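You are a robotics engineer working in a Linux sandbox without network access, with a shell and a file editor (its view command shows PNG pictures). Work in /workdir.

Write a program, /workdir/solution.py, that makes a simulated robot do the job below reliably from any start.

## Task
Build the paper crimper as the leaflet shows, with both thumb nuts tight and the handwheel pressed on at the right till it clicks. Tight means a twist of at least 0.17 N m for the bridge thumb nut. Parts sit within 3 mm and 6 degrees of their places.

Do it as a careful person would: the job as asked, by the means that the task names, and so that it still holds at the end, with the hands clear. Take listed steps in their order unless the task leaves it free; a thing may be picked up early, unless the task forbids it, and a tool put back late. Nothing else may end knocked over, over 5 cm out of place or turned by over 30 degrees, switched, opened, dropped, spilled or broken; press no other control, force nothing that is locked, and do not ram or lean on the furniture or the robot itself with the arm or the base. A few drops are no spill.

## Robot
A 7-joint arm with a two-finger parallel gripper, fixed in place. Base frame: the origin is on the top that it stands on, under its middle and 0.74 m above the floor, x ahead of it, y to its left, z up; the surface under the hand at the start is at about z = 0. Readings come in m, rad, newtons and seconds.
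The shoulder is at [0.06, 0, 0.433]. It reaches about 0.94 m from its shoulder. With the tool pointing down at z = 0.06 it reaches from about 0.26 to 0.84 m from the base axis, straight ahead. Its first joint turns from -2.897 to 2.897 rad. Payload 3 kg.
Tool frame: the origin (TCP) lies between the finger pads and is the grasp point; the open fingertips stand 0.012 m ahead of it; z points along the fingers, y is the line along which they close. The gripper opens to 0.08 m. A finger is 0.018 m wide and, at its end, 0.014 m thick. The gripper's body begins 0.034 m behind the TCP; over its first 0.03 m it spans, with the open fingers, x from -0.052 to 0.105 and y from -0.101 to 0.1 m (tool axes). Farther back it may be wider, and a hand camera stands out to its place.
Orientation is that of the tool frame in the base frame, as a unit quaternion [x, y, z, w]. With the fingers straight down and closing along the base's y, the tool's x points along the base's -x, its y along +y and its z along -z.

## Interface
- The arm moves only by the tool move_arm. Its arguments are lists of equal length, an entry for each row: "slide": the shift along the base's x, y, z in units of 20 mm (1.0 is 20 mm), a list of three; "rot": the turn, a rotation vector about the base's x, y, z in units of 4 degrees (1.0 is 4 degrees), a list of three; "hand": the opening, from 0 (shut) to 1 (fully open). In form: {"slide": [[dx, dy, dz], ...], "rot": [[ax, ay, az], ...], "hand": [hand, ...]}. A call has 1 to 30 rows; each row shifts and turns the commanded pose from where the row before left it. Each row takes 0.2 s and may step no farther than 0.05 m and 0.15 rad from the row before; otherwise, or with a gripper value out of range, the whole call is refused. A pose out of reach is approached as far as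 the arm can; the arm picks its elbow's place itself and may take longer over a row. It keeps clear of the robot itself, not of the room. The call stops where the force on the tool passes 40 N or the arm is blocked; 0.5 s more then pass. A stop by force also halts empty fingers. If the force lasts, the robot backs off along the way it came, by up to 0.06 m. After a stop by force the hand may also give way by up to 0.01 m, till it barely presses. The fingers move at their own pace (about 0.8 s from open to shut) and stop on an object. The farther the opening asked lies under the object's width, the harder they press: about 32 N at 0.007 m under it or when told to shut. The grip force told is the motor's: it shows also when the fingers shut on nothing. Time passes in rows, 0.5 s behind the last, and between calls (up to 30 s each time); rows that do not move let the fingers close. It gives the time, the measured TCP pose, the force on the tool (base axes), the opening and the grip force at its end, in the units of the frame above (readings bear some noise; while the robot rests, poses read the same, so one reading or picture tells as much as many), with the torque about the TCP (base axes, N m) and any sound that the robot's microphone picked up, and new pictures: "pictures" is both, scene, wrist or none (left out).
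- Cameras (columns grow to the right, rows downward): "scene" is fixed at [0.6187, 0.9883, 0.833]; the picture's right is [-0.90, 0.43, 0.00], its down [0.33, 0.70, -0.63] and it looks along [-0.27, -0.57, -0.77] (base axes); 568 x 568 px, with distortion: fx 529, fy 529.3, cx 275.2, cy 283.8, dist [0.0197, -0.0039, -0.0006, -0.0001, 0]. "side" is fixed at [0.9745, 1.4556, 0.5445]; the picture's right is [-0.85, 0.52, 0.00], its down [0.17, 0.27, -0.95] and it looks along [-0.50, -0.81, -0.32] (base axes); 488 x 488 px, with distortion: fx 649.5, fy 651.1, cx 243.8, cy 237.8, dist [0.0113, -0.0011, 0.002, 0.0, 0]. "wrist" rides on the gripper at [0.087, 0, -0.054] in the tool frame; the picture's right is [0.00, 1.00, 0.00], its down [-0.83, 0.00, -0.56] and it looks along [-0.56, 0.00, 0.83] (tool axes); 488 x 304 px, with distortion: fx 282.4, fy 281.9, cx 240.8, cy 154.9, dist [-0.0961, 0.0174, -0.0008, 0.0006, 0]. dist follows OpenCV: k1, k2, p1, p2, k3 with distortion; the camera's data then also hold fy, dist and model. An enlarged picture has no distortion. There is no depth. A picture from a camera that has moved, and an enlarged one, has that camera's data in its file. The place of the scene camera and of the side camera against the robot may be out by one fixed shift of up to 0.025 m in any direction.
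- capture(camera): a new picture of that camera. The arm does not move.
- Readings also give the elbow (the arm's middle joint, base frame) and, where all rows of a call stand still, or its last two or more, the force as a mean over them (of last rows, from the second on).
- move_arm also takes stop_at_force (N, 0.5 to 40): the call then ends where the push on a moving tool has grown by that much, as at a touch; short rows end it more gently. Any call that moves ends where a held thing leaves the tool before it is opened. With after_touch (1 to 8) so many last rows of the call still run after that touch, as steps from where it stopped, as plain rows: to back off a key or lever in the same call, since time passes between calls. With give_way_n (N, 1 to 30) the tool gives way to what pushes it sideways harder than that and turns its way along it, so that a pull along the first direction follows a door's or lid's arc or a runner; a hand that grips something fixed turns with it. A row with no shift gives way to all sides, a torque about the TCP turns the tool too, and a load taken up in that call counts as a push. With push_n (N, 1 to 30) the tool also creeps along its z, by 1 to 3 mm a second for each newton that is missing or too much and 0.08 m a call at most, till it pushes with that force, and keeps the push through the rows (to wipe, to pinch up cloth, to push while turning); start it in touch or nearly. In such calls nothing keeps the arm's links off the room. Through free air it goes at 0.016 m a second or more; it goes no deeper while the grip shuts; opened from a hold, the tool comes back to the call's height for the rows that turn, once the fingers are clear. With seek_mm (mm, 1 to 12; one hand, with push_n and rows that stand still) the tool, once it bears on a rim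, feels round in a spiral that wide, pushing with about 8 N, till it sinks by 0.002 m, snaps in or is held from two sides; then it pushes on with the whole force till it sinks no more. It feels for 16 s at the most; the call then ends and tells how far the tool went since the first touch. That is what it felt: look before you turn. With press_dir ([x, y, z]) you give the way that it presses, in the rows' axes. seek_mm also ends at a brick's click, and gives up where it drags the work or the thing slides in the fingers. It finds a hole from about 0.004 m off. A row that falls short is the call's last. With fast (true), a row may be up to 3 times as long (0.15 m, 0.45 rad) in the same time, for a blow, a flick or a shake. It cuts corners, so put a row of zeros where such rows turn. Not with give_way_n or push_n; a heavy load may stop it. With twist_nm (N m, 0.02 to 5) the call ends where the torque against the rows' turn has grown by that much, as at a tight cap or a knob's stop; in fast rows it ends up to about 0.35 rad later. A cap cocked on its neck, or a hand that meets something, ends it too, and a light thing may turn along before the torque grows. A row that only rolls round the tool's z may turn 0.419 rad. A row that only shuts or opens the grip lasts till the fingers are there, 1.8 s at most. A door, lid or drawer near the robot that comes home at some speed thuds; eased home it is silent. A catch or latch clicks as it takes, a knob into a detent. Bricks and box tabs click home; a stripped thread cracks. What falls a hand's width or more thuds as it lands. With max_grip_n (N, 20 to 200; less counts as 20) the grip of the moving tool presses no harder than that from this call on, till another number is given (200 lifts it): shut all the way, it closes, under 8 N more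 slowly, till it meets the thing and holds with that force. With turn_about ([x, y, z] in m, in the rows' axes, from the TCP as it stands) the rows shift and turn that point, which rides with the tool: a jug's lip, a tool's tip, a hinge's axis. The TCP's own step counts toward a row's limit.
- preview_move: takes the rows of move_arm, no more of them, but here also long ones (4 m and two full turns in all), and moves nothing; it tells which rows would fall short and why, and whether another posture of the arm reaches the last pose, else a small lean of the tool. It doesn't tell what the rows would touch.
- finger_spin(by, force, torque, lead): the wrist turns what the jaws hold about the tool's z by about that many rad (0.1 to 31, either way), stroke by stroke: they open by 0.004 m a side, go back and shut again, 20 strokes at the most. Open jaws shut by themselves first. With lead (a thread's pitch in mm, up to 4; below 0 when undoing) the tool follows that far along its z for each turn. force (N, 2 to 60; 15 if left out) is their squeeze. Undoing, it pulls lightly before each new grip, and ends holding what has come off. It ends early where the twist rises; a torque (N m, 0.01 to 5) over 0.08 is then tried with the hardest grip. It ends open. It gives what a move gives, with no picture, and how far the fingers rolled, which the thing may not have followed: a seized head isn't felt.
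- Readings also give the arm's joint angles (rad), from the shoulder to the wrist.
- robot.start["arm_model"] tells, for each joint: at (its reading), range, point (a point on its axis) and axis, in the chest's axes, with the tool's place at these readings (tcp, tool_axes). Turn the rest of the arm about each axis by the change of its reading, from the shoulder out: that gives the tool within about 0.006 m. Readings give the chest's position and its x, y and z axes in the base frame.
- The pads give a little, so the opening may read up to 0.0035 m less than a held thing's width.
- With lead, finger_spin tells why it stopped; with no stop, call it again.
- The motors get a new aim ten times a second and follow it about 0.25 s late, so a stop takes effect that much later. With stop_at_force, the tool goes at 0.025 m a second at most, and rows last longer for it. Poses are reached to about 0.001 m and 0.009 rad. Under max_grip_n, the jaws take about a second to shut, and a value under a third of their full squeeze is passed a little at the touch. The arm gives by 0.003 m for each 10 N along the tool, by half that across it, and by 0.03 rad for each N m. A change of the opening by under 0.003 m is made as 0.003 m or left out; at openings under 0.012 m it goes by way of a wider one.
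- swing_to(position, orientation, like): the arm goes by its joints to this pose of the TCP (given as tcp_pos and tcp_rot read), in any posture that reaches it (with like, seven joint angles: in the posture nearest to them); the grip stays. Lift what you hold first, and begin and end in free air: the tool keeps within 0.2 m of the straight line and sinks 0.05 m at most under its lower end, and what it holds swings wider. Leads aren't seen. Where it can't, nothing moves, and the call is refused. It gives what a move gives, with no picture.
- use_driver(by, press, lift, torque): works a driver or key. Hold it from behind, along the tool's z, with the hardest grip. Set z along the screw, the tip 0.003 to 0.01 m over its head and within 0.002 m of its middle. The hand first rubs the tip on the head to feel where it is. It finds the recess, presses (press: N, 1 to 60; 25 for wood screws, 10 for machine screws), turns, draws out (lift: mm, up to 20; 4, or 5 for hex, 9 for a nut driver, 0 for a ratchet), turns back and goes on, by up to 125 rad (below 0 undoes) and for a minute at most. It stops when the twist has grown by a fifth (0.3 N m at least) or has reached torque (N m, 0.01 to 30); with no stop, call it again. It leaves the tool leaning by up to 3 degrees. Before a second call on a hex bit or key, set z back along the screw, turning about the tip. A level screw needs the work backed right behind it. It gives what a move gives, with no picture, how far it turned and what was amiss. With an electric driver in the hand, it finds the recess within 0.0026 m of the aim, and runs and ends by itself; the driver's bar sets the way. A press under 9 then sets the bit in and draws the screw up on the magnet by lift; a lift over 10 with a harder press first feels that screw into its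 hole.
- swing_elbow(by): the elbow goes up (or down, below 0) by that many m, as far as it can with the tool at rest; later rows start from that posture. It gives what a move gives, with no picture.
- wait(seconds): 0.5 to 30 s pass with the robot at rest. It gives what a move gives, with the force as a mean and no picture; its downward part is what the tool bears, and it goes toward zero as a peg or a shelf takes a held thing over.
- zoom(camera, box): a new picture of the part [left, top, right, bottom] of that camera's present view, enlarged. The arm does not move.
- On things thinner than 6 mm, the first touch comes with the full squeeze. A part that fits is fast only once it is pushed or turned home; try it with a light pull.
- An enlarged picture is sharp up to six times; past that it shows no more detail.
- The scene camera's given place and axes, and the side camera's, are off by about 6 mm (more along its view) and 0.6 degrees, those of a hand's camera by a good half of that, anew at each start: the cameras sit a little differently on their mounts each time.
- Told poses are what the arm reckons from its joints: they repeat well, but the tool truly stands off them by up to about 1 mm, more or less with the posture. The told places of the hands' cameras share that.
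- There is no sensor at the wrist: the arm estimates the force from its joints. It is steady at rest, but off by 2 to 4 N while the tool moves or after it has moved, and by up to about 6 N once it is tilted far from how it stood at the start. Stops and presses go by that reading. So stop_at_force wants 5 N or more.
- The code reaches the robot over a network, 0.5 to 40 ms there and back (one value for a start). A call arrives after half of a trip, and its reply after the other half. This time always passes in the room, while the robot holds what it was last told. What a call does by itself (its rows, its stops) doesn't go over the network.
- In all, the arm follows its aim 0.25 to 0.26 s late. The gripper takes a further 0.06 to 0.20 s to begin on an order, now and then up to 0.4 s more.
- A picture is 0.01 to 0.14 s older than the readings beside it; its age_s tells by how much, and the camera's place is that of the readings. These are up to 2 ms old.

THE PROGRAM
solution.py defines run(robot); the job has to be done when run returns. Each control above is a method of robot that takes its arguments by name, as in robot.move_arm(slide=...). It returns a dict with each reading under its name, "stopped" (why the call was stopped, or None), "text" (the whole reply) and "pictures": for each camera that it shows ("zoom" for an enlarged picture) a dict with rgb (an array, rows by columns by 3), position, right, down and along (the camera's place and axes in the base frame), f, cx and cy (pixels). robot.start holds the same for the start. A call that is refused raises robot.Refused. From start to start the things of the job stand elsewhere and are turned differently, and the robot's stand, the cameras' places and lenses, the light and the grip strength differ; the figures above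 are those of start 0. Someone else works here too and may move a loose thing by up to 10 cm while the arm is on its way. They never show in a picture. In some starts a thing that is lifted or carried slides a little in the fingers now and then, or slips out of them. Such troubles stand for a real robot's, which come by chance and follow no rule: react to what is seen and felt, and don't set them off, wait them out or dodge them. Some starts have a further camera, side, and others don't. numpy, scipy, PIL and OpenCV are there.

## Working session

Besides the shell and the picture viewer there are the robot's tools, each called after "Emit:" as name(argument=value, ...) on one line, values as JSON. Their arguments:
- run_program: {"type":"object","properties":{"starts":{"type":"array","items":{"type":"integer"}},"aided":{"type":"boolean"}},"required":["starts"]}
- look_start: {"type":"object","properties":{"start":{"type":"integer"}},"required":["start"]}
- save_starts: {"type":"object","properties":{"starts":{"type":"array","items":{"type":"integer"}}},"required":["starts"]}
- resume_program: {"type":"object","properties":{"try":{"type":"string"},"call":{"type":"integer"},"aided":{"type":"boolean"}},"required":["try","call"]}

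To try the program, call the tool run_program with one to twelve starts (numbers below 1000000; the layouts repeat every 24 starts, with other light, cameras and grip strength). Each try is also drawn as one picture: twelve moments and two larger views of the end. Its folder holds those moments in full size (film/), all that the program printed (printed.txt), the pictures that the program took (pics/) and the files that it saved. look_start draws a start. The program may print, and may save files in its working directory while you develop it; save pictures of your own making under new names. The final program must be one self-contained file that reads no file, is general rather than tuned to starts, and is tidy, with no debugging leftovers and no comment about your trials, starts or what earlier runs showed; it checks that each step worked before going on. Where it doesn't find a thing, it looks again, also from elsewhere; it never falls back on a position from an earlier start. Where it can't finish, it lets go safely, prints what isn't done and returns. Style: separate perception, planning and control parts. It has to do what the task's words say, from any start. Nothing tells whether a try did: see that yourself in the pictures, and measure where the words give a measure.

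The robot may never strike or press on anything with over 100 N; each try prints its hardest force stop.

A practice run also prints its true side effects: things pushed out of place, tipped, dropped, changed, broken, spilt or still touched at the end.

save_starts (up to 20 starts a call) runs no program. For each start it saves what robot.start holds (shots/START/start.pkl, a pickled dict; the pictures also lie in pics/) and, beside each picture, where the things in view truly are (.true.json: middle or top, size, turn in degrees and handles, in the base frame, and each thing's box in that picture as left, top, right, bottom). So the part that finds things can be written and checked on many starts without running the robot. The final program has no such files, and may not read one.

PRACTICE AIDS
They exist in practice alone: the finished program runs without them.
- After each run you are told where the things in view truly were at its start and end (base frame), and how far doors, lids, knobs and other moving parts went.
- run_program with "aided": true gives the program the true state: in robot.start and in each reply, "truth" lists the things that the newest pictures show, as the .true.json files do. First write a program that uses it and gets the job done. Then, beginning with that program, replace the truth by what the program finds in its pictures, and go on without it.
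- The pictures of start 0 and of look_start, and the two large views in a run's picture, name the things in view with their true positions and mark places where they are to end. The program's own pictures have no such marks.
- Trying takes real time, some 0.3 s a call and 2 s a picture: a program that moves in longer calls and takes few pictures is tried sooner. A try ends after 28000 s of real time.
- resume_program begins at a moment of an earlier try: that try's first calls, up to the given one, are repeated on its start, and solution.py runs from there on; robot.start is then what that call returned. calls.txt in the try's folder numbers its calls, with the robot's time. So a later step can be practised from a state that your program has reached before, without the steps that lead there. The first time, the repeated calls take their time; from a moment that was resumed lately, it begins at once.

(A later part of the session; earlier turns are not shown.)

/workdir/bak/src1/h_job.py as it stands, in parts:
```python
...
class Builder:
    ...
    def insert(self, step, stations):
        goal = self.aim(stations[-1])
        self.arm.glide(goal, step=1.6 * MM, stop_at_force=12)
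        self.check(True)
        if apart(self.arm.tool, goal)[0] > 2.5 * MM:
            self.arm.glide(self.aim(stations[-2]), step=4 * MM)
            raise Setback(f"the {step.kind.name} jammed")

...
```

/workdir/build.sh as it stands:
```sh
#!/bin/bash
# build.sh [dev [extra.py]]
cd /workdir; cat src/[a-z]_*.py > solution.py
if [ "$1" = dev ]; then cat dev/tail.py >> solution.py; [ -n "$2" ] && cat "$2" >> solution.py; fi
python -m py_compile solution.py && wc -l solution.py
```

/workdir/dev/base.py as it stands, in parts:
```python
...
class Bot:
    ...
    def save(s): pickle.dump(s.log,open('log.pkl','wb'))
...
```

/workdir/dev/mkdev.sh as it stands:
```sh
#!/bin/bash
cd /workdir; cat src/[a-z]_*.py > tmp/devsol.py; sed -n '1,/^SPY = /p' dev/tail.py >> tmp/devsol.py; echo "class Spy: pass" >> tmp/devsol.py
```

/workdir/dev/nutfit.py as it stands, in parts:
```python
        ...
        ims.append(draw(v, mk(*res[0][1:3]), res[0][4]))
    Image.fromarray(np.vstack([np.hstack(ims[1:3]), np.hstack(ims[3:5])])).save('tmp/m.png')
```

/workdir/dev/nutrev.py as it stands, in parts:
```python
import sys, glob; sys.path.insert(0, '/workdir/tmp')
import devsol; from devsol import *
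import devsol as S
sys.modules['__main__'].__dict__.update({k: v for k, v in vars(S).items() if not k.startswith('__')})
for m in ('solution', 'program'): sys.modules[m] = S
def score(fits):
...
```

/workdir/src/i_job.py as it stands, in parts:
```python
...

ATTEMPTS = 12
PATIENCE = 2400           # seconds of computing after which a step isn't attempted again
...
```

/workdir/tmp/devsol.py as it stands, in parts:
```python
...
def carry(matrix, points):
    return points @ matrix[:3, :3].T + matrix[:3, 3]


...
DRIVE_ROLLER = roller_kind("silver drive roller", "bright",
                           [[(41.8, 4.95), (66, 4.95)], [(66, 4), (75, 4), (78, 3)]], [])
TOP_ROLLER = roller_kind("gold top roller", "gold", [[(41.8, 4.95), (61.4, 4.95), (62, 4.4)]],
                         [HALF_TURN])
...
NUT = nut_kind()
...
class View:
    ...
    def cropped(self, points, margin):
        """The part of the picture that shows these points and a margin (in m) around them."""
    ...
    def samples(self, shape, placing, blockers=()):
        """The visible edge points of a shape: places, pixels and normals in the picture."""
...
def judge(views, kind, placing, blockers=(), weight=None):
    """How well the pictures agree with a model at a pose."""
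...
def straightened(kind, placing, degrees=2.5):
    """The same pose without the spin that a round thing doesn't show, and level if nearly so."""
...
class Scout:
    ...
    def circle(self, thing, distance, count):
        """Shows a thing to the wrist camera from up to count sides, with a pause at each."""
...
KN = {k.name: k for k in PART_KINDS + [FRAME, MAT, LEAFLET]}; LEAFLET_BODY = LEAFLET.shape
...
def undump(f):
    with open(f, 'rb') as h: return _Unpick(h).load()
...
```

View /workdir/runs/086_start66/film.png

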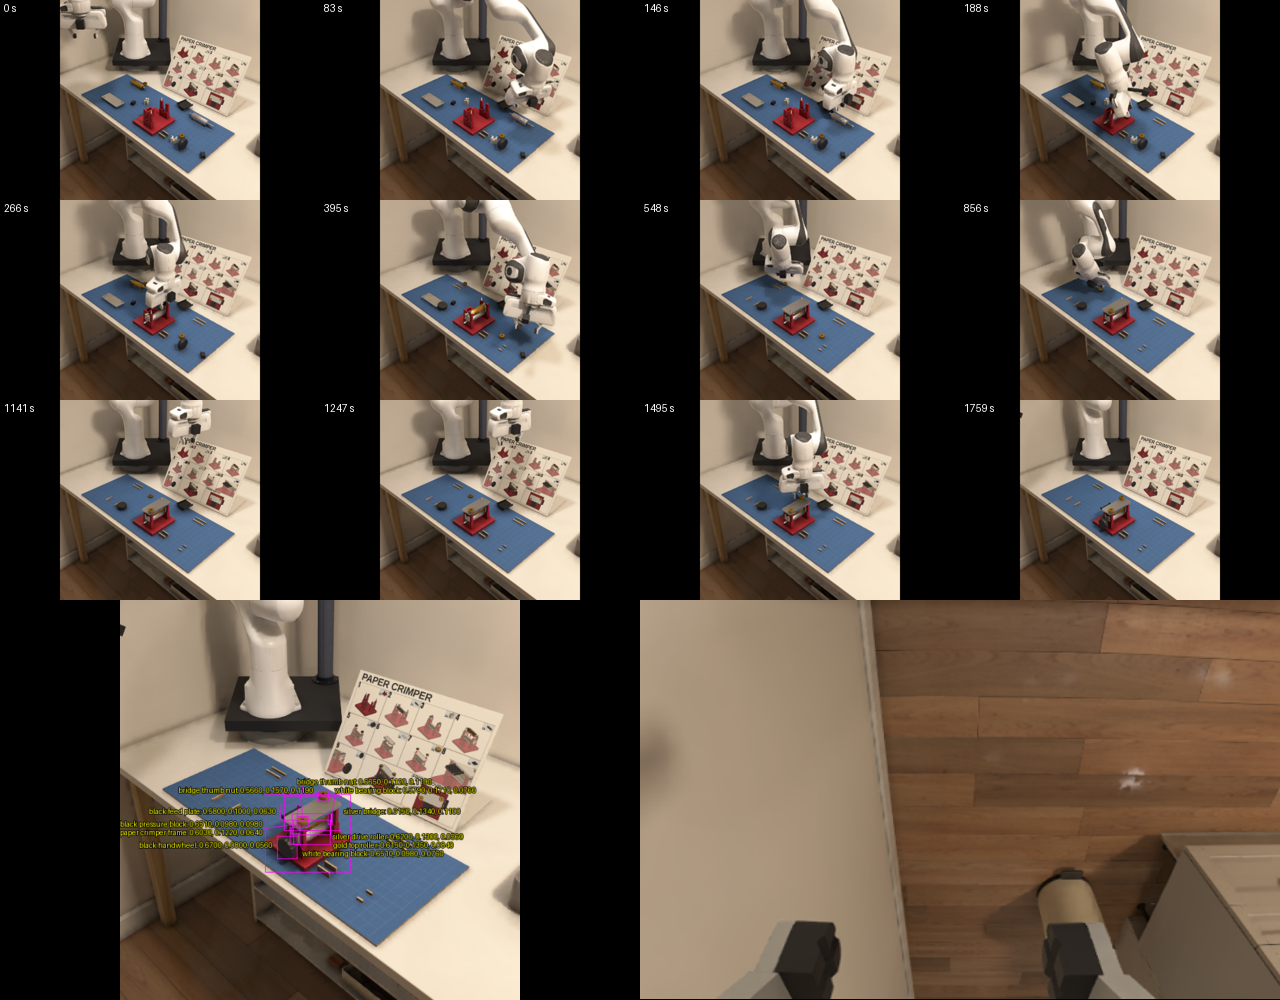

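```bash
cd /workdir; cp bak/solution_final2.py solution.py; dev/mkdev.sh; sed -n 215,256p src/b_models.py; cat > dev/hidden.py <<'E'
import sys, glob; sys.path.insert(0, '/workdir/tmp')
import devsol as S; from devsol import *
from PIL import Image
sys.modules['__main__'].__dict__.update({k: v for k, v in vars(S).items() if not k.startswith('__')})
for m in ('solution', 'program'): sys.modules[m] = S
rows = {}
for path in sorted(glob.glob('runs/*/ids.pkl')):
    try: I = undump(path)
    except Exception as e: continue
    for n, (a, p, truth) in enumerate(I):
        view, kind = a[0], KN[a[1].name]
        f = judge([view], kind, p, a[4] if len(a) > 4 else [])
        if f.quality < 0.45: continue
        up = tuple(np.round(straightened(kind, p, 20)[2, :3]).astype(int))
        rows.setdefault((kind.name, up), []).append((f.support, path, n, view, p))
ims = []
for key, r in sorted(rows.items()):
    print(key, len(r), np.round(np.percentile([x[0] for x in r], [10, 50, 90]), 2))
    kind = KN[key[0]]
    if key[1] != (0, 0, 1) and kind not in (DRIVE_ROLLER, TOP_ROLLER, NUT):
        s, path, n, view, p = sorted(r, key=lambda x: x[0])[len(r) // 2]
        v = view.cropped(carry(p, kind.shape.corners), 0.006); k = 330 / max(v.rgb.shape[:2])
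        im = cv2.resize(v.rgb, None, fx=k, fy=k, interpolation=cv2.INTER_CUBIC)
        im = (255 * (im / 255.) ** 0.6).astype(np.uint8)
        for u, w in v.samples(kind.shape, p)[1]: cv2.circle(im, (int((u + .5) * k), int((w + .5) * k)), 1, (255, 0, 255), -1)
        c = np.zeros((330, 330, 3), np.uint8); c[:im.shape[0], :im.shape[1]] = im[:330, :330]
        cv2.putText(c, f'{key[0].split()[-2][:5]} {key[1]} {s:.2f}'.replace('np.int64', ''), (2, 14), 0, 0.45, (255, 255, 0)); ims.append(c)
while len(ims) % 5: ims.append(np.zeros((330, 330, 3), np.uint8))
Image.fromarray(np.vstack([np.hstack(ims[i:i + 5]) for i in range(0, len(ims), 5)])).save('tmp/m.png')
E
python dev/hidden.py 2>&1 | sed 's/np.int64//g' | tail -50
```

```text
                                                       (100, 1.05, 12.2)]]))
            spans.append((s * 46.5, s * 55.5, y + t * 10.3, y + t * 26, 55, 100))
        solids.append(lathe([(100, 3), (114.4, 3), (116, 2)], (s * POST_X, y + s * STUD_Y, 0)))
        spans.append((s * 48, s * 54, y + s * 16, y + s * 22, 100, 116))
        solids.append(prism_y(k - 13, k + 13, [(s * x, z) for x, z in [
            (12.5, 43.8), (20, 43.8), (20, 59.6), (13.6, 59.6), (12.5, 58.2)]]))
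        solids.append(prism_x(-12.5, 12.5, [(k + s * d, z) for d, z in [
            (5.45, 43.8), (13, 43.8), (13, 59.6), (6.55, 59.6), (5.45, 58.2)]]))
    return Kind("frame", "red", Shape(solids, spacing=2.5), Boxes.of(*spans), [UP])


def roller_kind(name, colour, right_end, twins):
    """A fluted roller along x with the given profiles of shaft at its right end."""
    left_end = [(-62, 4.4), (-61.4, 4.95), (-41.8, 4.95)]
    profiles = [[(-41.8, 13.7), (41.8, 13.7)], left_end, *right_end]
    shape = Shape([lathe(profile, along_x=True) for profile in profiles], spacing=1.2)
    boxes = Boxes.of((-42, 42, -14, 14, -14, 14), (-62, right_end[-1][-1][0], -5, 5, -5, 5))
    return Kind(name, colour, shape, boxes, [UP], twins, AXIS_X, 4 * MM, {1: 28})


def bearing_kind():
    solids = []
    for x0, x1, half in [(-4.95, 4.95, 9.95), (4.95, 8, 14), (-8, -4.95, 14)]:
        solids += [cuboid(x0, x1, -half, half, 0, 17.4), *fork(x0, x1, half, 17.4, 25.9, 28, 7.2)]
    return Kind("white bearing block", "bright", Shape(solids, spacing=0.8),
                Boxes.of((-8, 8, -14, 14, 0, 28)), [UP, AXIS_X, AXIS_Y, -UP], [HALF_TURN],
                widths={0: 16, 1: 28}, waist=(0, 0, 14))


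def pressure_kind():
    solids = [cuboid(-5, 5, -9.9, 9.9, 0, 16)]
    solids += [cuboid(5 * s, 8 * s, -14, 14, 0, 16) for s in SIDES]
    flips = [at_mm(z=16) @ turned(axis, 180) for axis in (AXIS_X, AXIS_Y)]
    return Kind("black pressure block", "black", Shape(solids, spacing=0.7),
                Boxes.of((-8, 8, -14, 14, 0, 16)), [UP, AXIS_X, AXIS_Y], [HALF_TURN, *flips],
                widths={0: 16, 1: 28}, waist=(0, 0, 8))


def bridge_kind():
    plate = np.concatenate([rounded(66, 27, 6.8, z) for z in (0, 7)])
    holes = [lathe([(z, 3)], (s * POST_X, s * STUD_Y, 0)) for s in SIDES for z in (0, 7)]
    return Kind("silver bridge", "bright", Shape([plate], holes, spacing=1.2),
('black pressure block', ((0), (0), (1))) 112 [0.72 0.83 0.92]
('black pressure block', ((1), (0), (0))) 1 [0.88 0.88 0.88]
('feed plate', ((0), (0), (-1))) 11 [0.49 0.5  0.51]
('feed plate', ((0), (0), (1))) 49 [0.55 0.64 0.77]
('feed plate', ((0), (1), (1))) 1 [0.59 0.59 0.59]
('gold top roller', ((0), (0), (1))) 84 [0.58 0.76 0.84]
('handwheel', ((-1), (0), (0))) 1 [0.57 0.57 0.57]
Traceback (most recent call last):
  File "/workdir/dev/hidden.py", line 27, in <module>
    cv2.putText(c, f'{key[0].split()[-2][:5]} {key[1]} {s:.2f}'.replace('', ''), (2, 14), 0, 0.45, (255, 255, 0)); ims.append(c)
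                      ~~~~~~~~~~~~~~^^^^
IndexError: list index out of range
```

View /workdir/tmp/m.png

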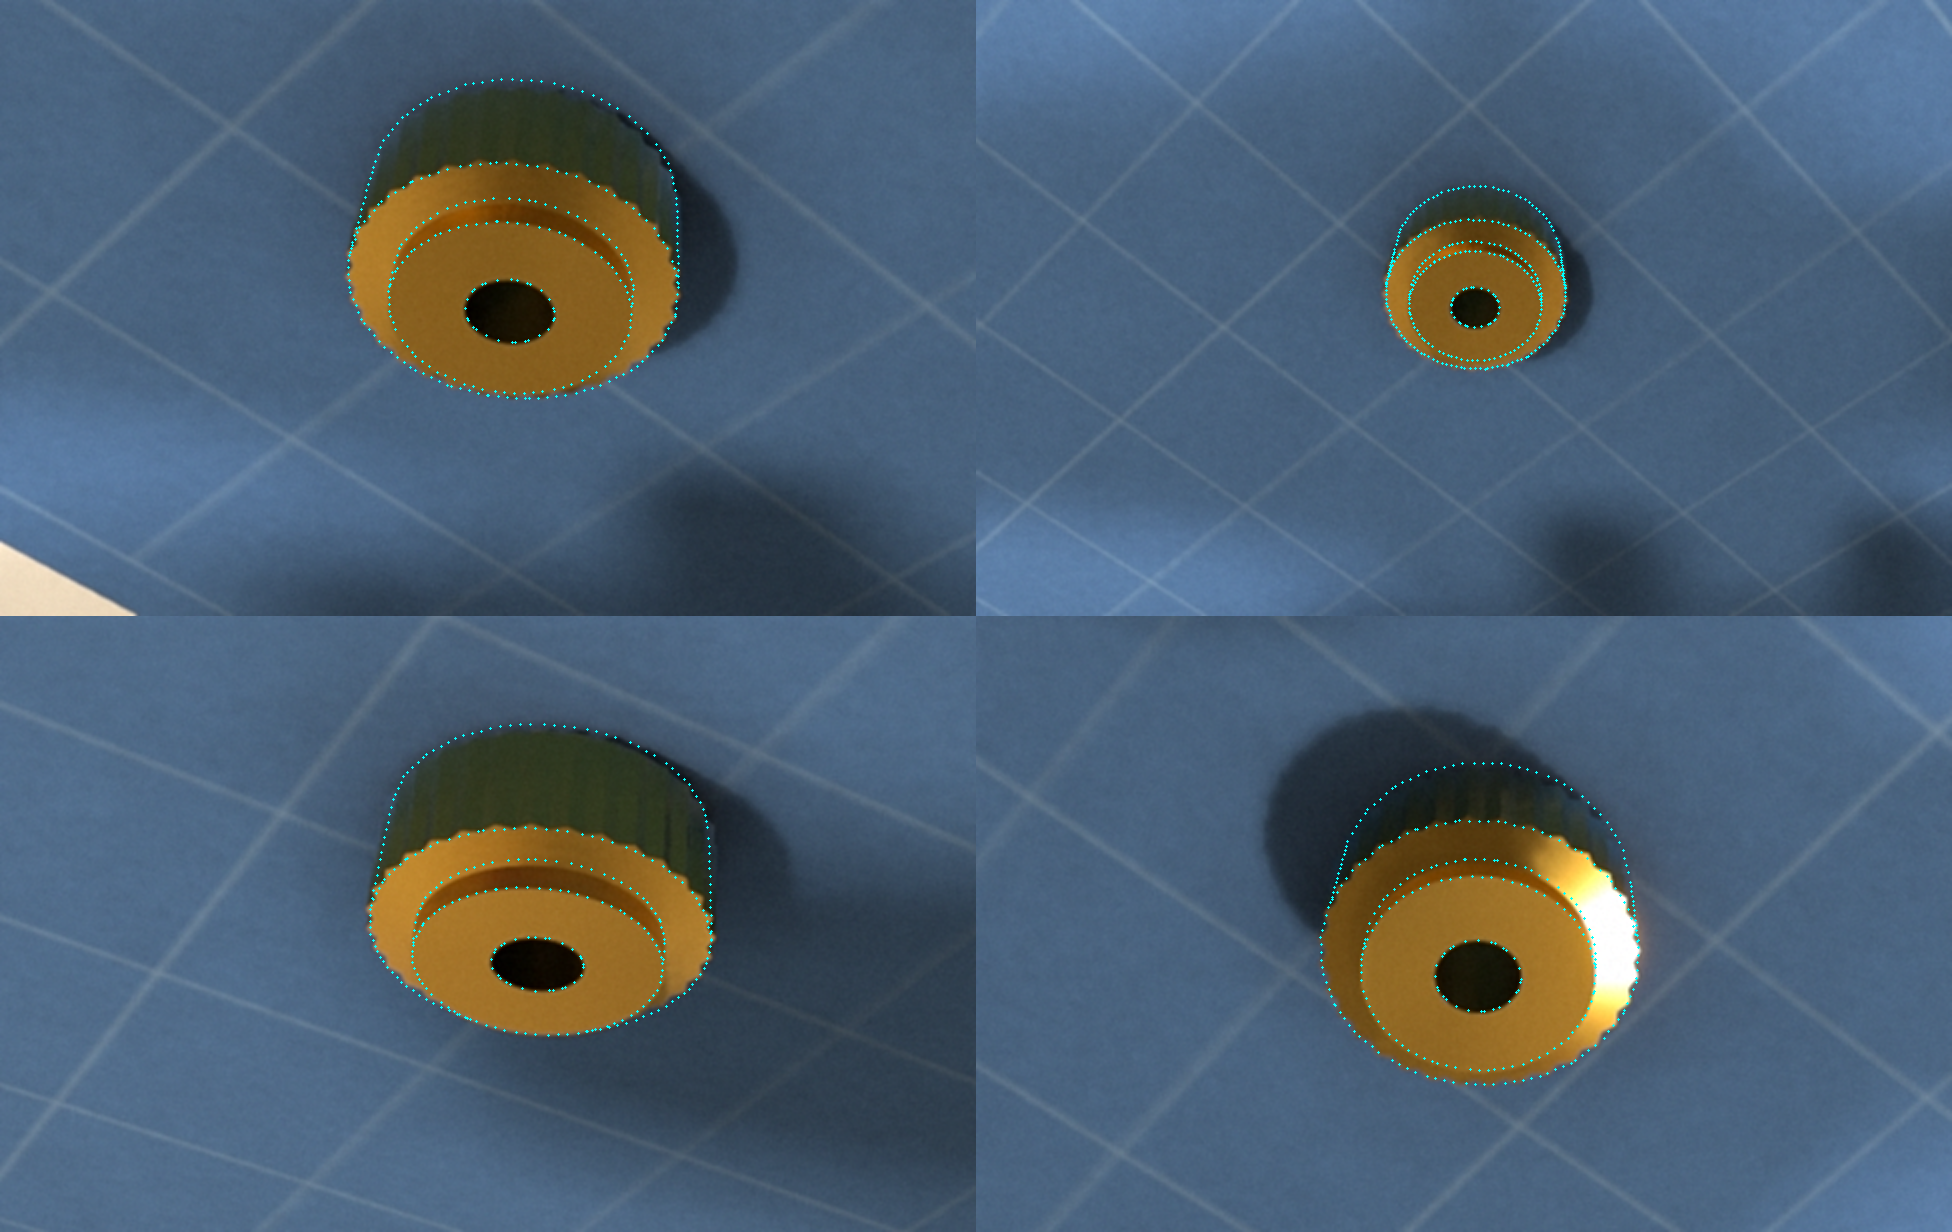

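```bash
cd /workdir; sed -i "s/key\[0\].split()\[-2\]\[:5\]/key[0][:9]/" dev/hidden.py; rm tmp/m.png; python dev/hidden.py 2>&1 | sed 's/np.int64//g' | tail -50
```

```text
('black pressure block', ((0), (0), (1))) 112 [0.72 0.83 0.92]
('black pressure block', ((1), (0), (0))) 1 [0.88 0.88 0.88]
('feed plate', ((0), (0), (-1))) 11 [0.49 0.5  0.51]
('feed plate', ((0), (0), (1))) 49 [0.55 0.64 0.77]
('feed plate', ((0), (1), (1))) 1 [0.59 0.59 0.59]
('gold top roller', ((0), (0), (1))) 84 [0.58 0.76 0.84]
('handwheel', ((-1), (0), (0))) 1 [0.57 0.57 0.57]
('handwheel', ((0), (0), (1))) 58 [0.51 0.59 0.69]
('handwheel', ((1), (0), (0))) 3 [0.6  0.64 0.65]
('silver bridge', ((0), (0), (1))) 28 [0.75 0.99 1.  ]
('silver drive roller', ((0), (0), (1))) 106 [0.44 0.6  0.72]
('thumb nut', ((0), (0), (-1))) 1 [0.91 0.91 0.91]
('thumb nut', ((0), (0), (1))) 115 [0.77 0.86 0.97]
('thumb nut', ((1), (0), (0))) 2 [0.75 0.79 0.83]
('white bearing block', ((0), (0), (-1))) 4 [0.54 0.75 0.95]
('white bearing block', ((0), (0), (1))) 85 [0.76 0.88 0.92]
('white bearing block', ((0), (1), (0))) 7 [0.5  0.57 0.88]
('white bearing block', ((1), (0), (0))) 25 [0.68 0.69 0.78]
```

View /workdir/tmp/m.png

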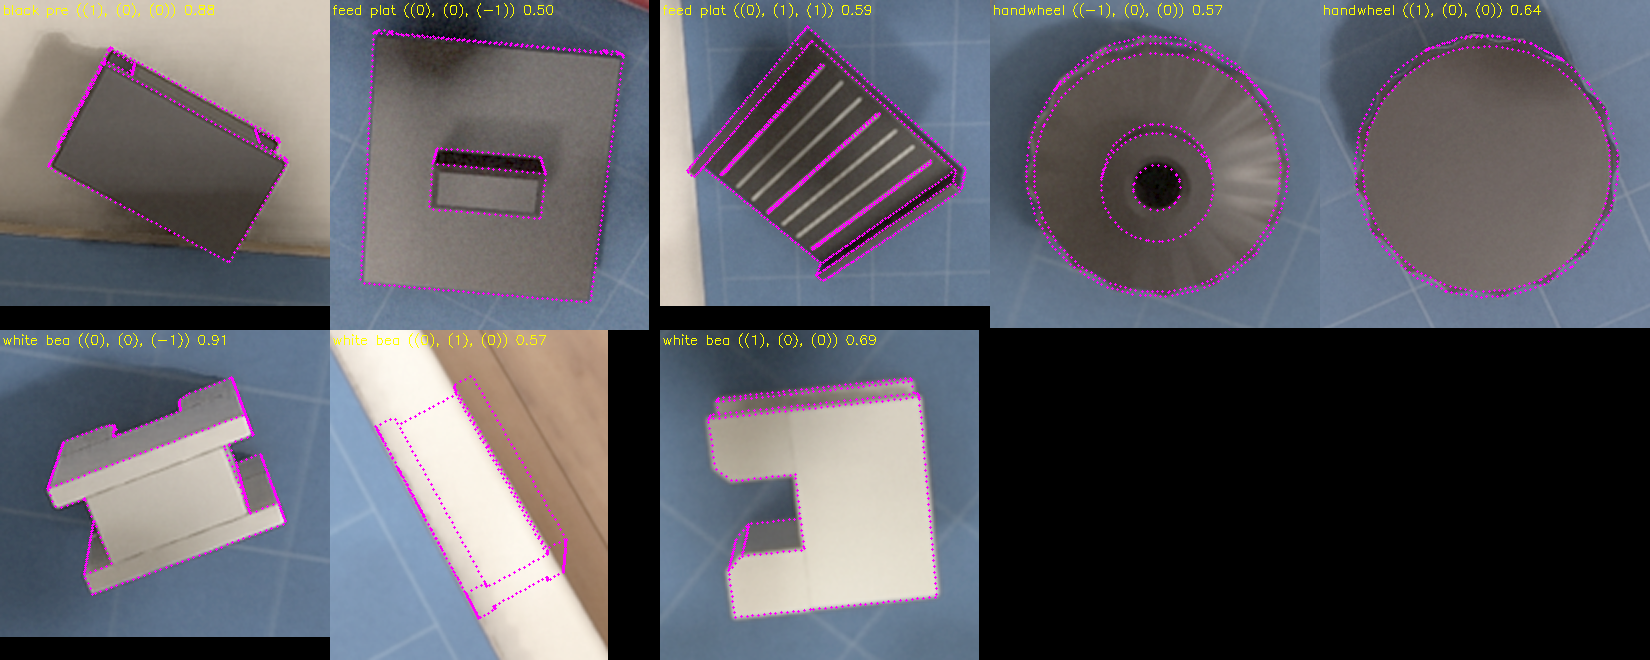

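```bash
cd /workdir; sed -i 's/^ATTEMPTS = 12/ATTEMPTS = 16/' src/i_job.py; ./build.sh; diff bak/solution_final2.py solution.py; awk 'length > 100' solution.py | wc -l; cp solution.py bak/solution_final3.py; cp -r src bak/src15
```

```text
2852 solution.py
439c439
<     solids = [lathe([(2.4, 11.95), (12, 11.55)]), lathe([(0, 7), (2.4, 7)])]
---
>     solids = [lathe([(2.4, 11.95), (12, 11.55)]), lathe([(0, 8.7), (2.4, 8.7)])]
1060,1062c1060,1062
< def reversals(views, kind, found, floors, blockers):
<     """The fit of a thing turned end for end, if it is of a kind that looks much the same so."""
<     if kind not in (DRIVE_ROLLER, WHEEL):
---
> def end_for_end(kind, placing):
>     """The pose of a thing turned end for end, if it is of a kind that looks much the same so."""
>     if kind not in (DRIVE_ROLLER, WHEEL, NUT):
1065,1066c1065,1077
<     guess = found.pose @ waist @ HALF_TURN @ inverse(waist)
<     return [refit_loose(views, kind, guess, floors, blockers)]
---
>     return [placing @ waist @ turned(np.cross(kind.spindle, AXIS_Y), 180) @ inverse(waist)]
> 
> 
> def reversals(views, kind, found, floors, blockers):
>     return [refit_loose(views, kind, guess, floors, blockers)
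>             for guess in end_for_end(kind, found.pose)]
> 
> 
> def either_way_up(view, kind, found, blockers):
>     """A fit, or that of a nut upside down in the same place: it would slide over the thread."""
>     prior = stiffness((1, 1, 2), (2, 2, 2))
>     return best_of(kind, [found] + [fit([view], kind, guess, prior, blockers)
>                                     for guess in end_for_end(kind, found.pose) if kind is NUT])
1124c1135,1136
<     return max(rivals, key=lambda rival: rival[0].quality - rival[1])[0]
---
>     found, _ = max(rivals, key=lambda rival: rival[0].quality - rival[1])
>     return either_way_up(view, kind, found, blockers)
1148c1160,1161
<     return short if short.quality > home.quality + 0.12 else home
---
>     found = short if short.quality > home.quality + 0.12 else home
>     return either_way_up(view, step.kind, found, blockers)
2479c2492
< ATTEMPTS = 12
---
> ATTEMPTS = 16
0
```

Emit:
run_program(starts=[32,34,35,61,63,64])

```text
start 32: the program ran to its end; ended at 1138 s after 425 calls; force stops 0; side effects: none; picture: runs/087_start32/film.png
truly, at the start (base frame, m): paper crimper frame middle [0.563, 0.062, 0.064], turned -43.0 degrees; silver drive roller middle [0.615, 0.362, 0.024], turned -52.0 degrees; gold top roller middle [0.29, 0.054, 0.024], turned -45.0 degrees; white bearing block middle [0.386, 0.113, 0.02], turned -59.0 degrees; black pressure block middle [0.389, -0.159, 0.014], turned 134.0 degrees; white bearing block middle [0.561, 0.437, 0.014], turned 51.0 degrees; black pressure block middle [0.785, 0.376, 0.014], turned 39.0 degrees; silver bridge middle [0.436, -0.07, 0.017], turned 43.0 degrees; black feed plate middle [0.45, 0.204, 0.019], turned -175.0 degrees; bridge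 thumb nut middle [0.368, -0.055, 0.012], turned -108.0 degrees; bridge thumb nut middle [0.751, 0.335, 0.012], turned -56.0 degrees; black handwheel middle [0.781, 0.257, 0.034], turned -134.0 degrees
truly, at the end (base frame, m): paper crimper frame middle [0.563, 0.061, 0.064], turned -43.0 degrees; silver drive roller middle [0.581, 0.069, 0.056], turned 47.0 degrees; gold top roller middle [0.575, 0.075, 0.084], turned -133.0 degrees; white bearing block middle [0.613, 0.039, 0.076], turned -43.0 degrees; black pressure block middle [0.612, 0.039, 0.098], turned 136.0 degrees; white bearing block middle [0.538, 0.109, 0.076], turned -43.0 degrees; black pressure block middle [0.538, 0.108, 0.098], turned -43.0 degrees; silver bridge middle [0.576, 0.074, 0.11], turned 137.0 degrees; black feed plate middle [0.541, 0.037, 0.063], turned 137.0 degrees; bridge thumb nut middle [0.626, 0.053, 0.119], turned -132.0 degrees; bridge thumb nut middle [0.525, 0.095, 0.119], turned 23.0 degrees; black handwheel middle [0.632, 0.021, 0.056], turned -133.0 degrees
The paper crimper is built.

start 34: the program ran to its end; ended at 1261 s after 504 calls; force stops 1, the hardest at 40 N; side effects: none; picture: runs/087_start34/film.png
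truly, at the start (base frame, m): paper crimper frame middle [0.353, 0.429, 0.064], turned -26.0 degrees; silver drive roller middle [0.23, 0.633, 0.024], turned -11.0 degrees; gold top roller middle [0.212, 0.186, 0.024], turned -4.0 degrees; white bearing block middle [0.47, 0.125, 0.02], turned -10.0 degrees; black pressure block middle [0.421, 0.098, 0.014], turned 168.0 degrees; white bearing block middle [0.206, 0.39, 0.02], turned -91.0 degrees; black pressure block middle [0.171, 0.594, 0.012], turned 79.0 degrees; silver bridge middle [0.403, 0.198, 0.017], turned 88.0 degrees; black feed plate middle [0.345, 0.757, 0.019], turned 162.0 degrees; bridge thumb nut middle [0.337, 0.142, 0.012], turned -147.0 degrees; bridge thumb nut middle [0.391, 0.617, 0.012], turned -82.0 degrees; black handwheel middle [0.422, 0.674, 0.034], turned -91.0 degrees; paper crimper leaflet middle [-0.019, 0.455, 0.133], turned 100.0 degrees
truly, at the end (base frame, m): paper crimper frame middle [0.353, 0.429, 0.064], turned -26.0 degrees; silver drive roller middle [0.368, 0.442, 0.056], turned 64.0 degrees; gold top roller middle [0.36, 0.446, 0.084], turned -116.0 degrees; white bearing block middle [0.407, 0.423, 0.076], turned -26.0 degrees; black pressure block middle [0.407, 0.422, 0.098], turned 154.0 degrees; white bearing block middle [0.315, 0.468, 0.076], turned -26.0 degrees; black pressure block middle [0.315, 0.467, 0.098], turned 154.0 degrees; silver bridge middle [0.362, 0.445, 0.11], turned 154.0 degrees; black feed plate middle [0.338, 0.4, 0.063], turned 154.0 degrees; bridge thumb nut middle [0.415, 0.44, 0.119], turned 14.0 degrees; bridge thumb nut middle [0.307, 0.45, 0.119], turned 31.0 degrees; black handwheel middle [0.431, 0.411, 0.056], turned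 64.0 degrees; blue project board middle [0.331, 0.401, 0.011], turned 88.0 degrees
Setback: the gold top roller needs another grip.
Setback: the thumb nut jams.
Setback: the handwheel needs another grip.
The paper crimper is built.

start 35: the program ran to its end; ended at 1237 s after 478 calls; force stops 0; side effects: none; picture: runs/087_start35/film.png
truly, at the start (base frame, m): paper crimper frame middle [0.431, -0.4, 0.064], turned -20.0 degrees; silver drive roller middle [0.643, -0.208, 0.024], turned 89.0 degrees; gold top roller middle [0.195, -0.193, 0.024], turned -93.0 degrees; white bearing block middle [0.099, -0.363, 0.02], turned 134.0 degrees; black pressure block middle [0.326, -0.168, 0.014], turned -79.0 degrees; white bearing block middle [0.756, -0.325, 0.02], turned 100.0 degrees; black pressure block middle [0.497, -0.174, 0.014], turned 141.0 degrees; silver bridge middle [0.209, -0.384, 0.017], turned -2.0 degrees; black feed plate middle [0.589, -0.422, 0.019], turned -95.0 degrees; bridge thumb nut middle [0.088, -0.244, 0.012], turned 132.0 degrees; bridge thumb nut middle [0.739, -0.267, 0.012], turned 125.0 degrees; black handwheel middle [0.685, -0.399, 0.034], turned 116.0 degrees; paper crimper leaflet middle [0.463, 0.01, 0.133], turned 7.0 degrees; blue project board middle [0.411, -0.31, 0.011], turned -2.0 degrees
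truly, at the end (base frame, m): paper crimper frame middle [0.431, -0.4, 0.064], turned -20.0 degrees; silver drive roller middle [0.444, -0.386, 0.056], turned 69.0 degrees; gold top roller middle [0.436, -0.383, 0.084], turned -110.0 degrees; white bearing block middle [0.485, -0.401, 0.076], turned 160.0 degrees; black pressure block middle [0.389, -0.366, 0.098], turned -20.0 degrees; white bearing block middle [0.389, -0.366, 0.076], turned 160.0 degrees; black pressure block middle [0.485, -0.401, 0.098], turned 160.0 degrees; silver bridge middle [0.437, -0.384, 0.11], turned -20.0 degrees; black feed plate middle [0.419, -0.43, 0.063], turned 160.0 degrees; bridge thumb nut middle [0.491, -0.383, 0.119], turned -159.0 degrees; bridge thumb nut middle [0.383, -0.384, 0.119], turned -178.0 degrees; black handwheel middle [0.509, -0.411, 0.056], turned 70.0 degrees; paper crimper leaflet middle [0.463, 0.01, 0.133], turned 7.0 degrees; blue project board middle [0.411, -0.31, 0.011], turned -2.0 degrees
The paper crimper is built.

start 61: the program ran to its end; ended at 1015 s after 367 calls; force stops 0; side effects: none; picture: runs/087_start61/film.png
truly, at the start (base frame, m): paper crimper frame middle [0.439, -0.192, 0.064], turned -79.0 degrees; silver drive roller middle [0.678, -0.16, 0.024], turned -104.0 degrees; gold top roller middle [0.23, -0.16, 0.024], turned -88.0 degrees; white bearing block middle [0.225, -0.288, 0.02], turned 85.0 degrees; black pressure block middle [0.219, -0.217, 0.014], turned 35.0 degrees; white bearing block middle [0.652, -0.247, 0.02], turned -126.0 degrees; black pressure block middle [0.564, -0.226, 0.014], turned -130.0 degrees; silver bridge middle [0.25, -0.35, 0.017], turned 0.0 degrees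; black feed plate middle [0.644, -0.412, 0.019], turned 7.0 degrees; bridge thumb nut middle [0.138, -0.275, 0.012], turned 78.0 degrees; bridge thumb nut middle [0.76, -0.269, 0.012], turned -83.0 degrees; black handwheel middle [0.726, -0.35, 0.034], turned 177.0 degrees; blue project board middle [0.45, -0.27, 0.011], turned 0.0 degrees
truly, at the end (base frame, m): paper crimper frame middle [0.439, -0.193, 0.064], turned -79.0 degrees; silver drive roller middle [0.457, -0.196, 0.056], turned -169.0 degrees; gold top roller middle [0.457, -0.189, 0.084], turned 11.0 degrees; white bearing block middle [0.466, -0.239, 0.076], turned 101.0 degrees; black pressure block middle [0.446, -0.139, 0.098], turned 101.0 degrees; white bearing block middle [0.446, -0.139, 0.076], turned -79.0 degrees; black pressure block middle [0.466, -0.24, 0.098], turned 101.0 degrees; silver bridge middle [0.456, -0.189, 0.11], turned 101.0 degrees; black feed plate middle [0.407, -0.199, 0.063], turned -78.0 degrees; bridge thumb nut middle [0.427, -0.143, 0.119], turned -166.0 degrees; bridge thumb nut middle [0.484, -0.235, 0.119], turned 117.0 degrees; black handwheel middle [0.471, -0.265, 0.056], turned 11.0 degrees; blue project board middle [0.45, -0.27, 0.011], turned 0.0 degrees
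The paper crimper is built.

start 63: the program ran to its end; ended at 1260 s after 511 calls; force stops 0; side effects: none; picture: runs/087_start63/film.png
truly, at the start (base frame, m): paper crimper frame middle [0.486, 0.202, 0.064], turned -121.0 degrees; silver drive roller middle [0.588, 0.358, 0.024], turned -62.0 degrees; gold top roller middle [0.272, 0.041, 0.024], turned -50.0 degrees; white bearing block middle [0.527, -0.106, 0.017], turned 41.0 degrees; black pressure block middle [0.265, 0.118, 0.012], turned 80.0 degrees; white bearing block middle [0.637, 0.35, 0.02], turned 111.0 degrees; black pressure block middle [0.566, 0.427, 0.008], turned 111.0 degrees; silver bridge middle [0.421, -0.079, 0.017], turned 45.0 degrees; black feed plate middle [0.833, 0.285, 0.019], turned -89.0 degrees; bridge thumb nut middle [0.278, -0.085, 0.012], turned -159.0 degrees; bridge thumb nut middle [0.696, 0.393, 0.012], turned 69.0 degrees; black handwheel middle [0.757, 0.258, 0.034], turned -137.0 degrees; blue project board middle [0.505, 0.119, 0.011], turned 45.0 degrees; paper crimper leaflet middle [0.308, 0.405, 0.133], turned 50.0 degrees
truly, at the end (base frame, m): paper crimper frame middle [0.486, 0.201, 0.064], turned -121.0 degrees; silver drive roller middle [0.497, 0.186, 0.056], turned 149.0 degrees; gold top roller middle [0.501, 0.193, 0.084], turned -31.0 degrees; white bearing block middle [0.527, 0.236, 0.076], turned 59.0 degrees; black pressure block middle [0.475, 0.149, 0.098], turned 59.0 degrees; white bearing block middle [0.474, 0.148, 0.076], turned 59.0 degrees; black pressure block middle [0.528, 0.236, 0.098], turned 59.0 degrees; silver bridge middle [0.501, 0.193, 0.11], turned 59.0 degrees; black feed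 plate middle [0.458, 0.218, 0.063], turned -121.0 degrees; bridge thumb nut middle [0.491, 0.139, 0.119], turned -152.0 degrees; bridge thumb nut middle [0.511, 0.246, 0.119], turned 0.0 degrees; black handwheel middle [0.461, 0.126, 0.056], turned -31.0 degrees
Setback: the silver drive roller has left the jaws.
Setback: the thumb nut has left the jaws.
Setback: the thumb nut can't be made out well enough.
The paper crimper is built.

start 64: the program ran to its end; ended at 1043 s after 384 calls; force stops 1, the hardest at 46 N; side effects: none; picture: runs/087_start64/film.png
truly, at the start (base frame, m): paper crimper frame middle [0.472, -0.288, 0.064], turned -83.0 degrees; silver drive roller middle [0.678, -0.16, 0.024], turned -100.0 degrees; gold top roller middle [0.23, -0.16, 0.024], turned -91.0 degrees; white bearing block middle [0.265, -0.208, 0.02], turned 91.0 degrees; black pressure block middle [0.158, -0.386, 0.014], turned -165.0 degrees; white bearing block middle [0.792, -0.318, 0.02], turned -37.0 degrees; black pressure block middle [0.563, -0.402, 0.014], turned 13.0 degrees; silver bridge middle [0.25, -0.35, 0.017], turned 0.0 degrees; black feed plate middle [0.514, -0.123, 0.019], turned -81.0 degrees; bridge thumb nut middle [0.133, -0.289, 0.012], turned -146.0 degrees; bridge thumb nut middle [0.673, -0.213, 0.012], turned 21.0 degrees; black handwheel middle [0.726, -0.35, 0.034], turned -179.0 degrees; paper crimper leaflet middle [0.494, 0.065, 0.133], turned -8.0 degrees; blue project board middle [0.45, -0.27, 0.011], turned 0.0 degrees
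truly, at the end (base frame, m): paper crimper frame middle [0.471, -0.289, 0.064], turned -83.0 degrees; silver drive roller middle [0.489, -0.294, 0.056], turned -173.0 degrees; gold top roller middle [0.489, -0.288, 0.084], turned 7.0 degrees; white bearing block middle [0.496, -0.337, 0.076], turned 97.0 degrees; black pressure block middle [0.482, -0.235, 0.098], turned -83.0 degrees; white bearing block middle [0.483, -0.236, 0.076], turned 97.0 degrees; black pressure block middle [0.495, -0.337, 0.098], turned 97.0 degrees; silver bridge middle [0.489, -0.287, 0.11], turned 97.0 degrees; black feed plate middle [0.439, -0.293, 0.063], turned 97.0 degrees; bridge thumb nut middle [0.463, -0.238, 0.119], turned -130.0 degrees; bridge thumb nut middle [0.514, -0.335, 0.119], turned 146.0 degrees; black handwheel middle [0.499, -0.363, 0.056], turned 8.0 degrees; paper crimper leaflet middle [0.494, 0.065, 0.133], turned -8.0 degrees; blue project board middle [0.45, -0.27, 0.011], turned 0.0 degrees
The paper crimper is built.
```

```bash
cd /workdir; cmp solution.py bak/solution_final3.py && echo same; for s in 34 64; do echo == $s; grep -v -E "s (move_arm|zoom|swing_to|preview_move|capture|finger_spin)$" runs/087_start$s/calls.txt | head; grep -n -B1 -A1 finger_spin runs/087_start$s/calls.txt | cut -d: -f2 | cut -d- -f2 | tr '\n' ';'; echo; done
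```

```text
same
== 34
357 637.8 s move_arm;358 682.1 s finger_spin;359 683.0 s move_arm;360 746.4 s finger_spin;361 747.4 s move_arm;362 798.8 s finger_spin;363 806.3 s finger_spin;364 823.5 s finger_spin;365 836.1 s finger_spin;366 837.0 s move_arm;;404 906.0 s move_arm;405 950.1 s finger_spin;406 951.0 s move_arm;407 1005.1 s finger_spin;408 1006.0 s move_arm;409 1055.9 s finger_spin;410 1071.8 s finger_spin;411 1087.6 s finger_spin;412 1100.1 s finger_spin;413 1101.5 s move_arm;
== 64
273 516.8 s move_arm;274 562.0 s finger_spin;275 562.9 s move_arm;276 627.0 s finger_spin;277 627.9 s move_arm;278 666.1 s finger_spin;279 673.6 s finger_spin;280 686.1 s finger_spin;281 687.0 s move_arm;;318 757.5 s move_arm;319 802.5 s finger_spin;320 803.4 s move_arm;321 867.4 s finger_spin;322 868.3 s move_arm;323 906.2 s finger_spin;324 922.0 s finger_spin;325 934.3 s finger_spin;326 935.2 s move_arm;
```

View /workdir/runs/087_start64/film.png

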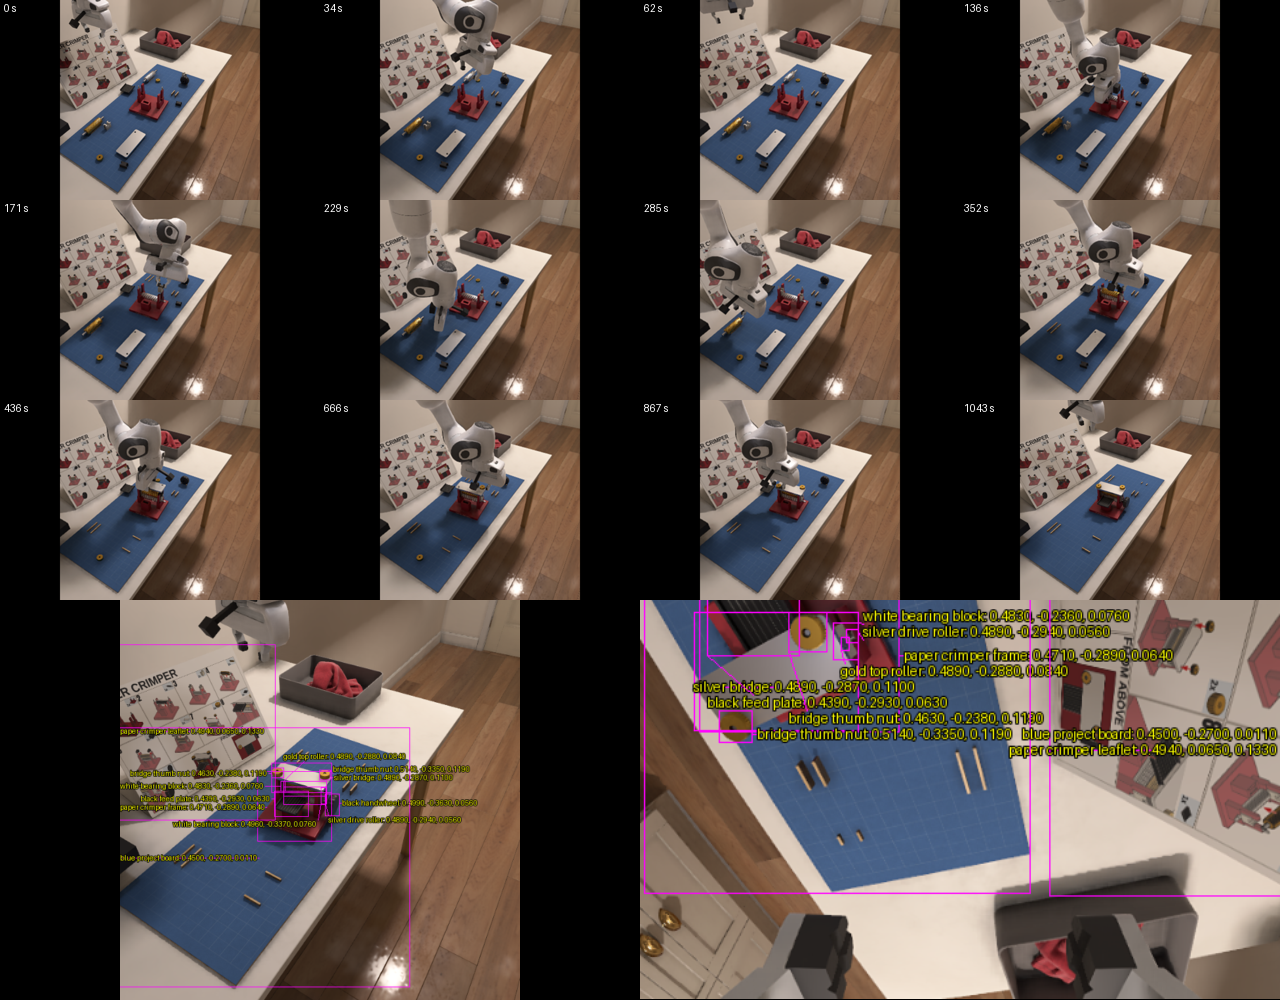

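```bash
cd /workdir; ./build.sh dev
```

```text
2955 solution.py
```

Emit:
run_program(starts=[64,34])

```text
start 64: the program ran to its end; ended at 1010 s after 384 calls; force stops 0; side effects: none; picture: runs/088_start64/film.png
truly, at the start (base frame, m): paper crimper frame middle [0.472, -0.288, 0.064], turned -83.0 degrees; silver drive roller middle [0.678, -0.16, 0.024], turned -100.0 degrees; gold top roller middle [0.23, -0.16, 0.024], turned -91.0 degrees; white bearing block middle [0.265, -0.208, 0.02], turned 91.0 degrees; black pressure block middle [0.158, -0.386, 0.014], turned -165.0 degrees; white bearing block middle [0.792, -0.318, 0.02], turned -37.0 degrees; black pressure block middle [0.563, -0.402, 0.014], turned 13.0 degrees; silver bridge middle [0.25, -0.35, 0.017], turned 0.0 degrees; black feed plate middle [0.514, -0.123, 0.019], turned -81.0 degrees; bridge thumb nut middle [0.133, -0.289, 0.012], turned -146.0 degrees; bridge thumb nut middle [0.673, -0.213, 0.012], turned 21.0 degrees; black handwheel middle [0.726, -0.35, 0.034], turned -179.0 degrees; paper crimper leaflet middle [0.494, 0.065, 0.133], turned -8.0 degrees; blue project board middle [0.45, -0.27, 0.011], turned 0.0 degrees
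truly, at the end (base frame, m): paper crimper frame middle [0.472, -0.289, 0.064], turned -83.0 degrees; silver drive roller middle [0.49, -0.294, 0.056], turned -172.0 degrees; gold top roller middle [0.488, -0.287, 0.084], turned 7.0 degrees; white bearing block middle [0.495, -0.338, 0.076], turned 97.0 degrees; black pressure block middle [0.482, -0.236, 0.098], turned -83.0 degrees; white bearing block middle [0.482, -0.236, 0.076], turned -83.0 degrees; black pressure block middle [0.495, -0.337, 0.098], turned 97.0 degrees; silver bridge middle [0.489, -0.287, 0.11], turned 97.0 degrees; black feed plate middle [0.439, -0.293, 0.063], turned 98.0 degrees; bridge thumb nut middle [0.464, -0.238, 0.119], turned -134.0 degrees; bridge thumb nut middle [0.514, -0.335, 0.119], turned 145.0 degrees; black handwheel middle [0.499, -0.363, 0.056], turned 8.0 degrees; paper crimper leaflet middle [0.494, 0.065, 0.133], turned -8.0 degrees; blue project board middle [0.45, -0.27, 0.011], turned 0.0 degrees
The paper crimper is built.
MB 770 calls 384 sim 1010.2 cpu 231 wall 1287

start 34: the program ran to its end; ended at 1119 s after 429 calls; force stops 0; side effects: none; picture: runs/088_start34/film.png
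truly, at the start (base frame, m): paper crimper frame middle [0.353, 0.429, 0.064], turned -26.0 degrees; silver drive roller middle [0.23, 0.633, 0.024], turned -11.0 degrees; gold top roller middle [0.212, 0.186, 0.024], turned -4.0 degrees; white bearing block middle [0.47, 0.125, 0.02], turned -10.0 degrees; black pressure block middle [0.421, 0.098, 0.014], turned 168.0 degrees; white bearing block middle [0.206, 0.39, 0.02], turned -91.0 degrees; black pressure block middle [0.171, 0.594, 0.012], turned 79.0 degrees; silver bridge middle [0.403, 0.198, 0.017], turned 88.0 degrees; black feed plate middle [0.345, 0.757, 0.019], turned 162.0 degrees; bridge thumb nut middle [0.337, 0.142, 0.012], turned -147.0 degrees; bridge thumb nut middle [0.391, 0.617, 0.012], turned -82.0 degrees; black handwheel middle [0.422, 0.674, 0.034], turned -91.0 degrees; paper crimper leaflet middle [-0.019, 0.455, 0.133], turned 100.0 degrees
truly, at the end (base frame, m): paper crimper frame middle [0.353, 0.429, 0.064], turned -26.0 degrees; silver drive roller middle [0.367, 0.441, 0.056], turned 64.0 degrees; gold top roller middle [0.362, 0.445, 0.084], turned 64.0 degrees; white bearing block middle [0.407, 0.422, 0.076], turned -26.0 degrees; black pressure block middle [0.407, 0.422, 0.098], turned 154.0 degrees; white bearing block middle [0.315, 0.468, 0.076], turned -26.0 degrees; black pressure block middle [0.315, 0.467, 0.098], turned 154.0 degrees; silver bridge middle [0.361, 0.445, 0.11], turned 154.0 degrees; black feed plate middle [0.339, 0.399, 0.063], turned 154.0 degrees; bridge thumb nut middle [0.415, 0.439, 0.119], turned -91.0 degrees; bridge thumb nut middle [0.307, 0.45, 0.119], turned 29.0 degrees; black handwheel middle [0.43, 0.411, 0.056], turned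 64.0 degrees; blue project board middle [0.331, 0.401, 0.011], turned 88.0 degrees
Setback: the white bearing block isn't where it was.
Setback: the gold top roller needs another grip.
The paper crimper is built.
MB 696 calls 429 sim 1119.0 cpu 268 wall 1434
```

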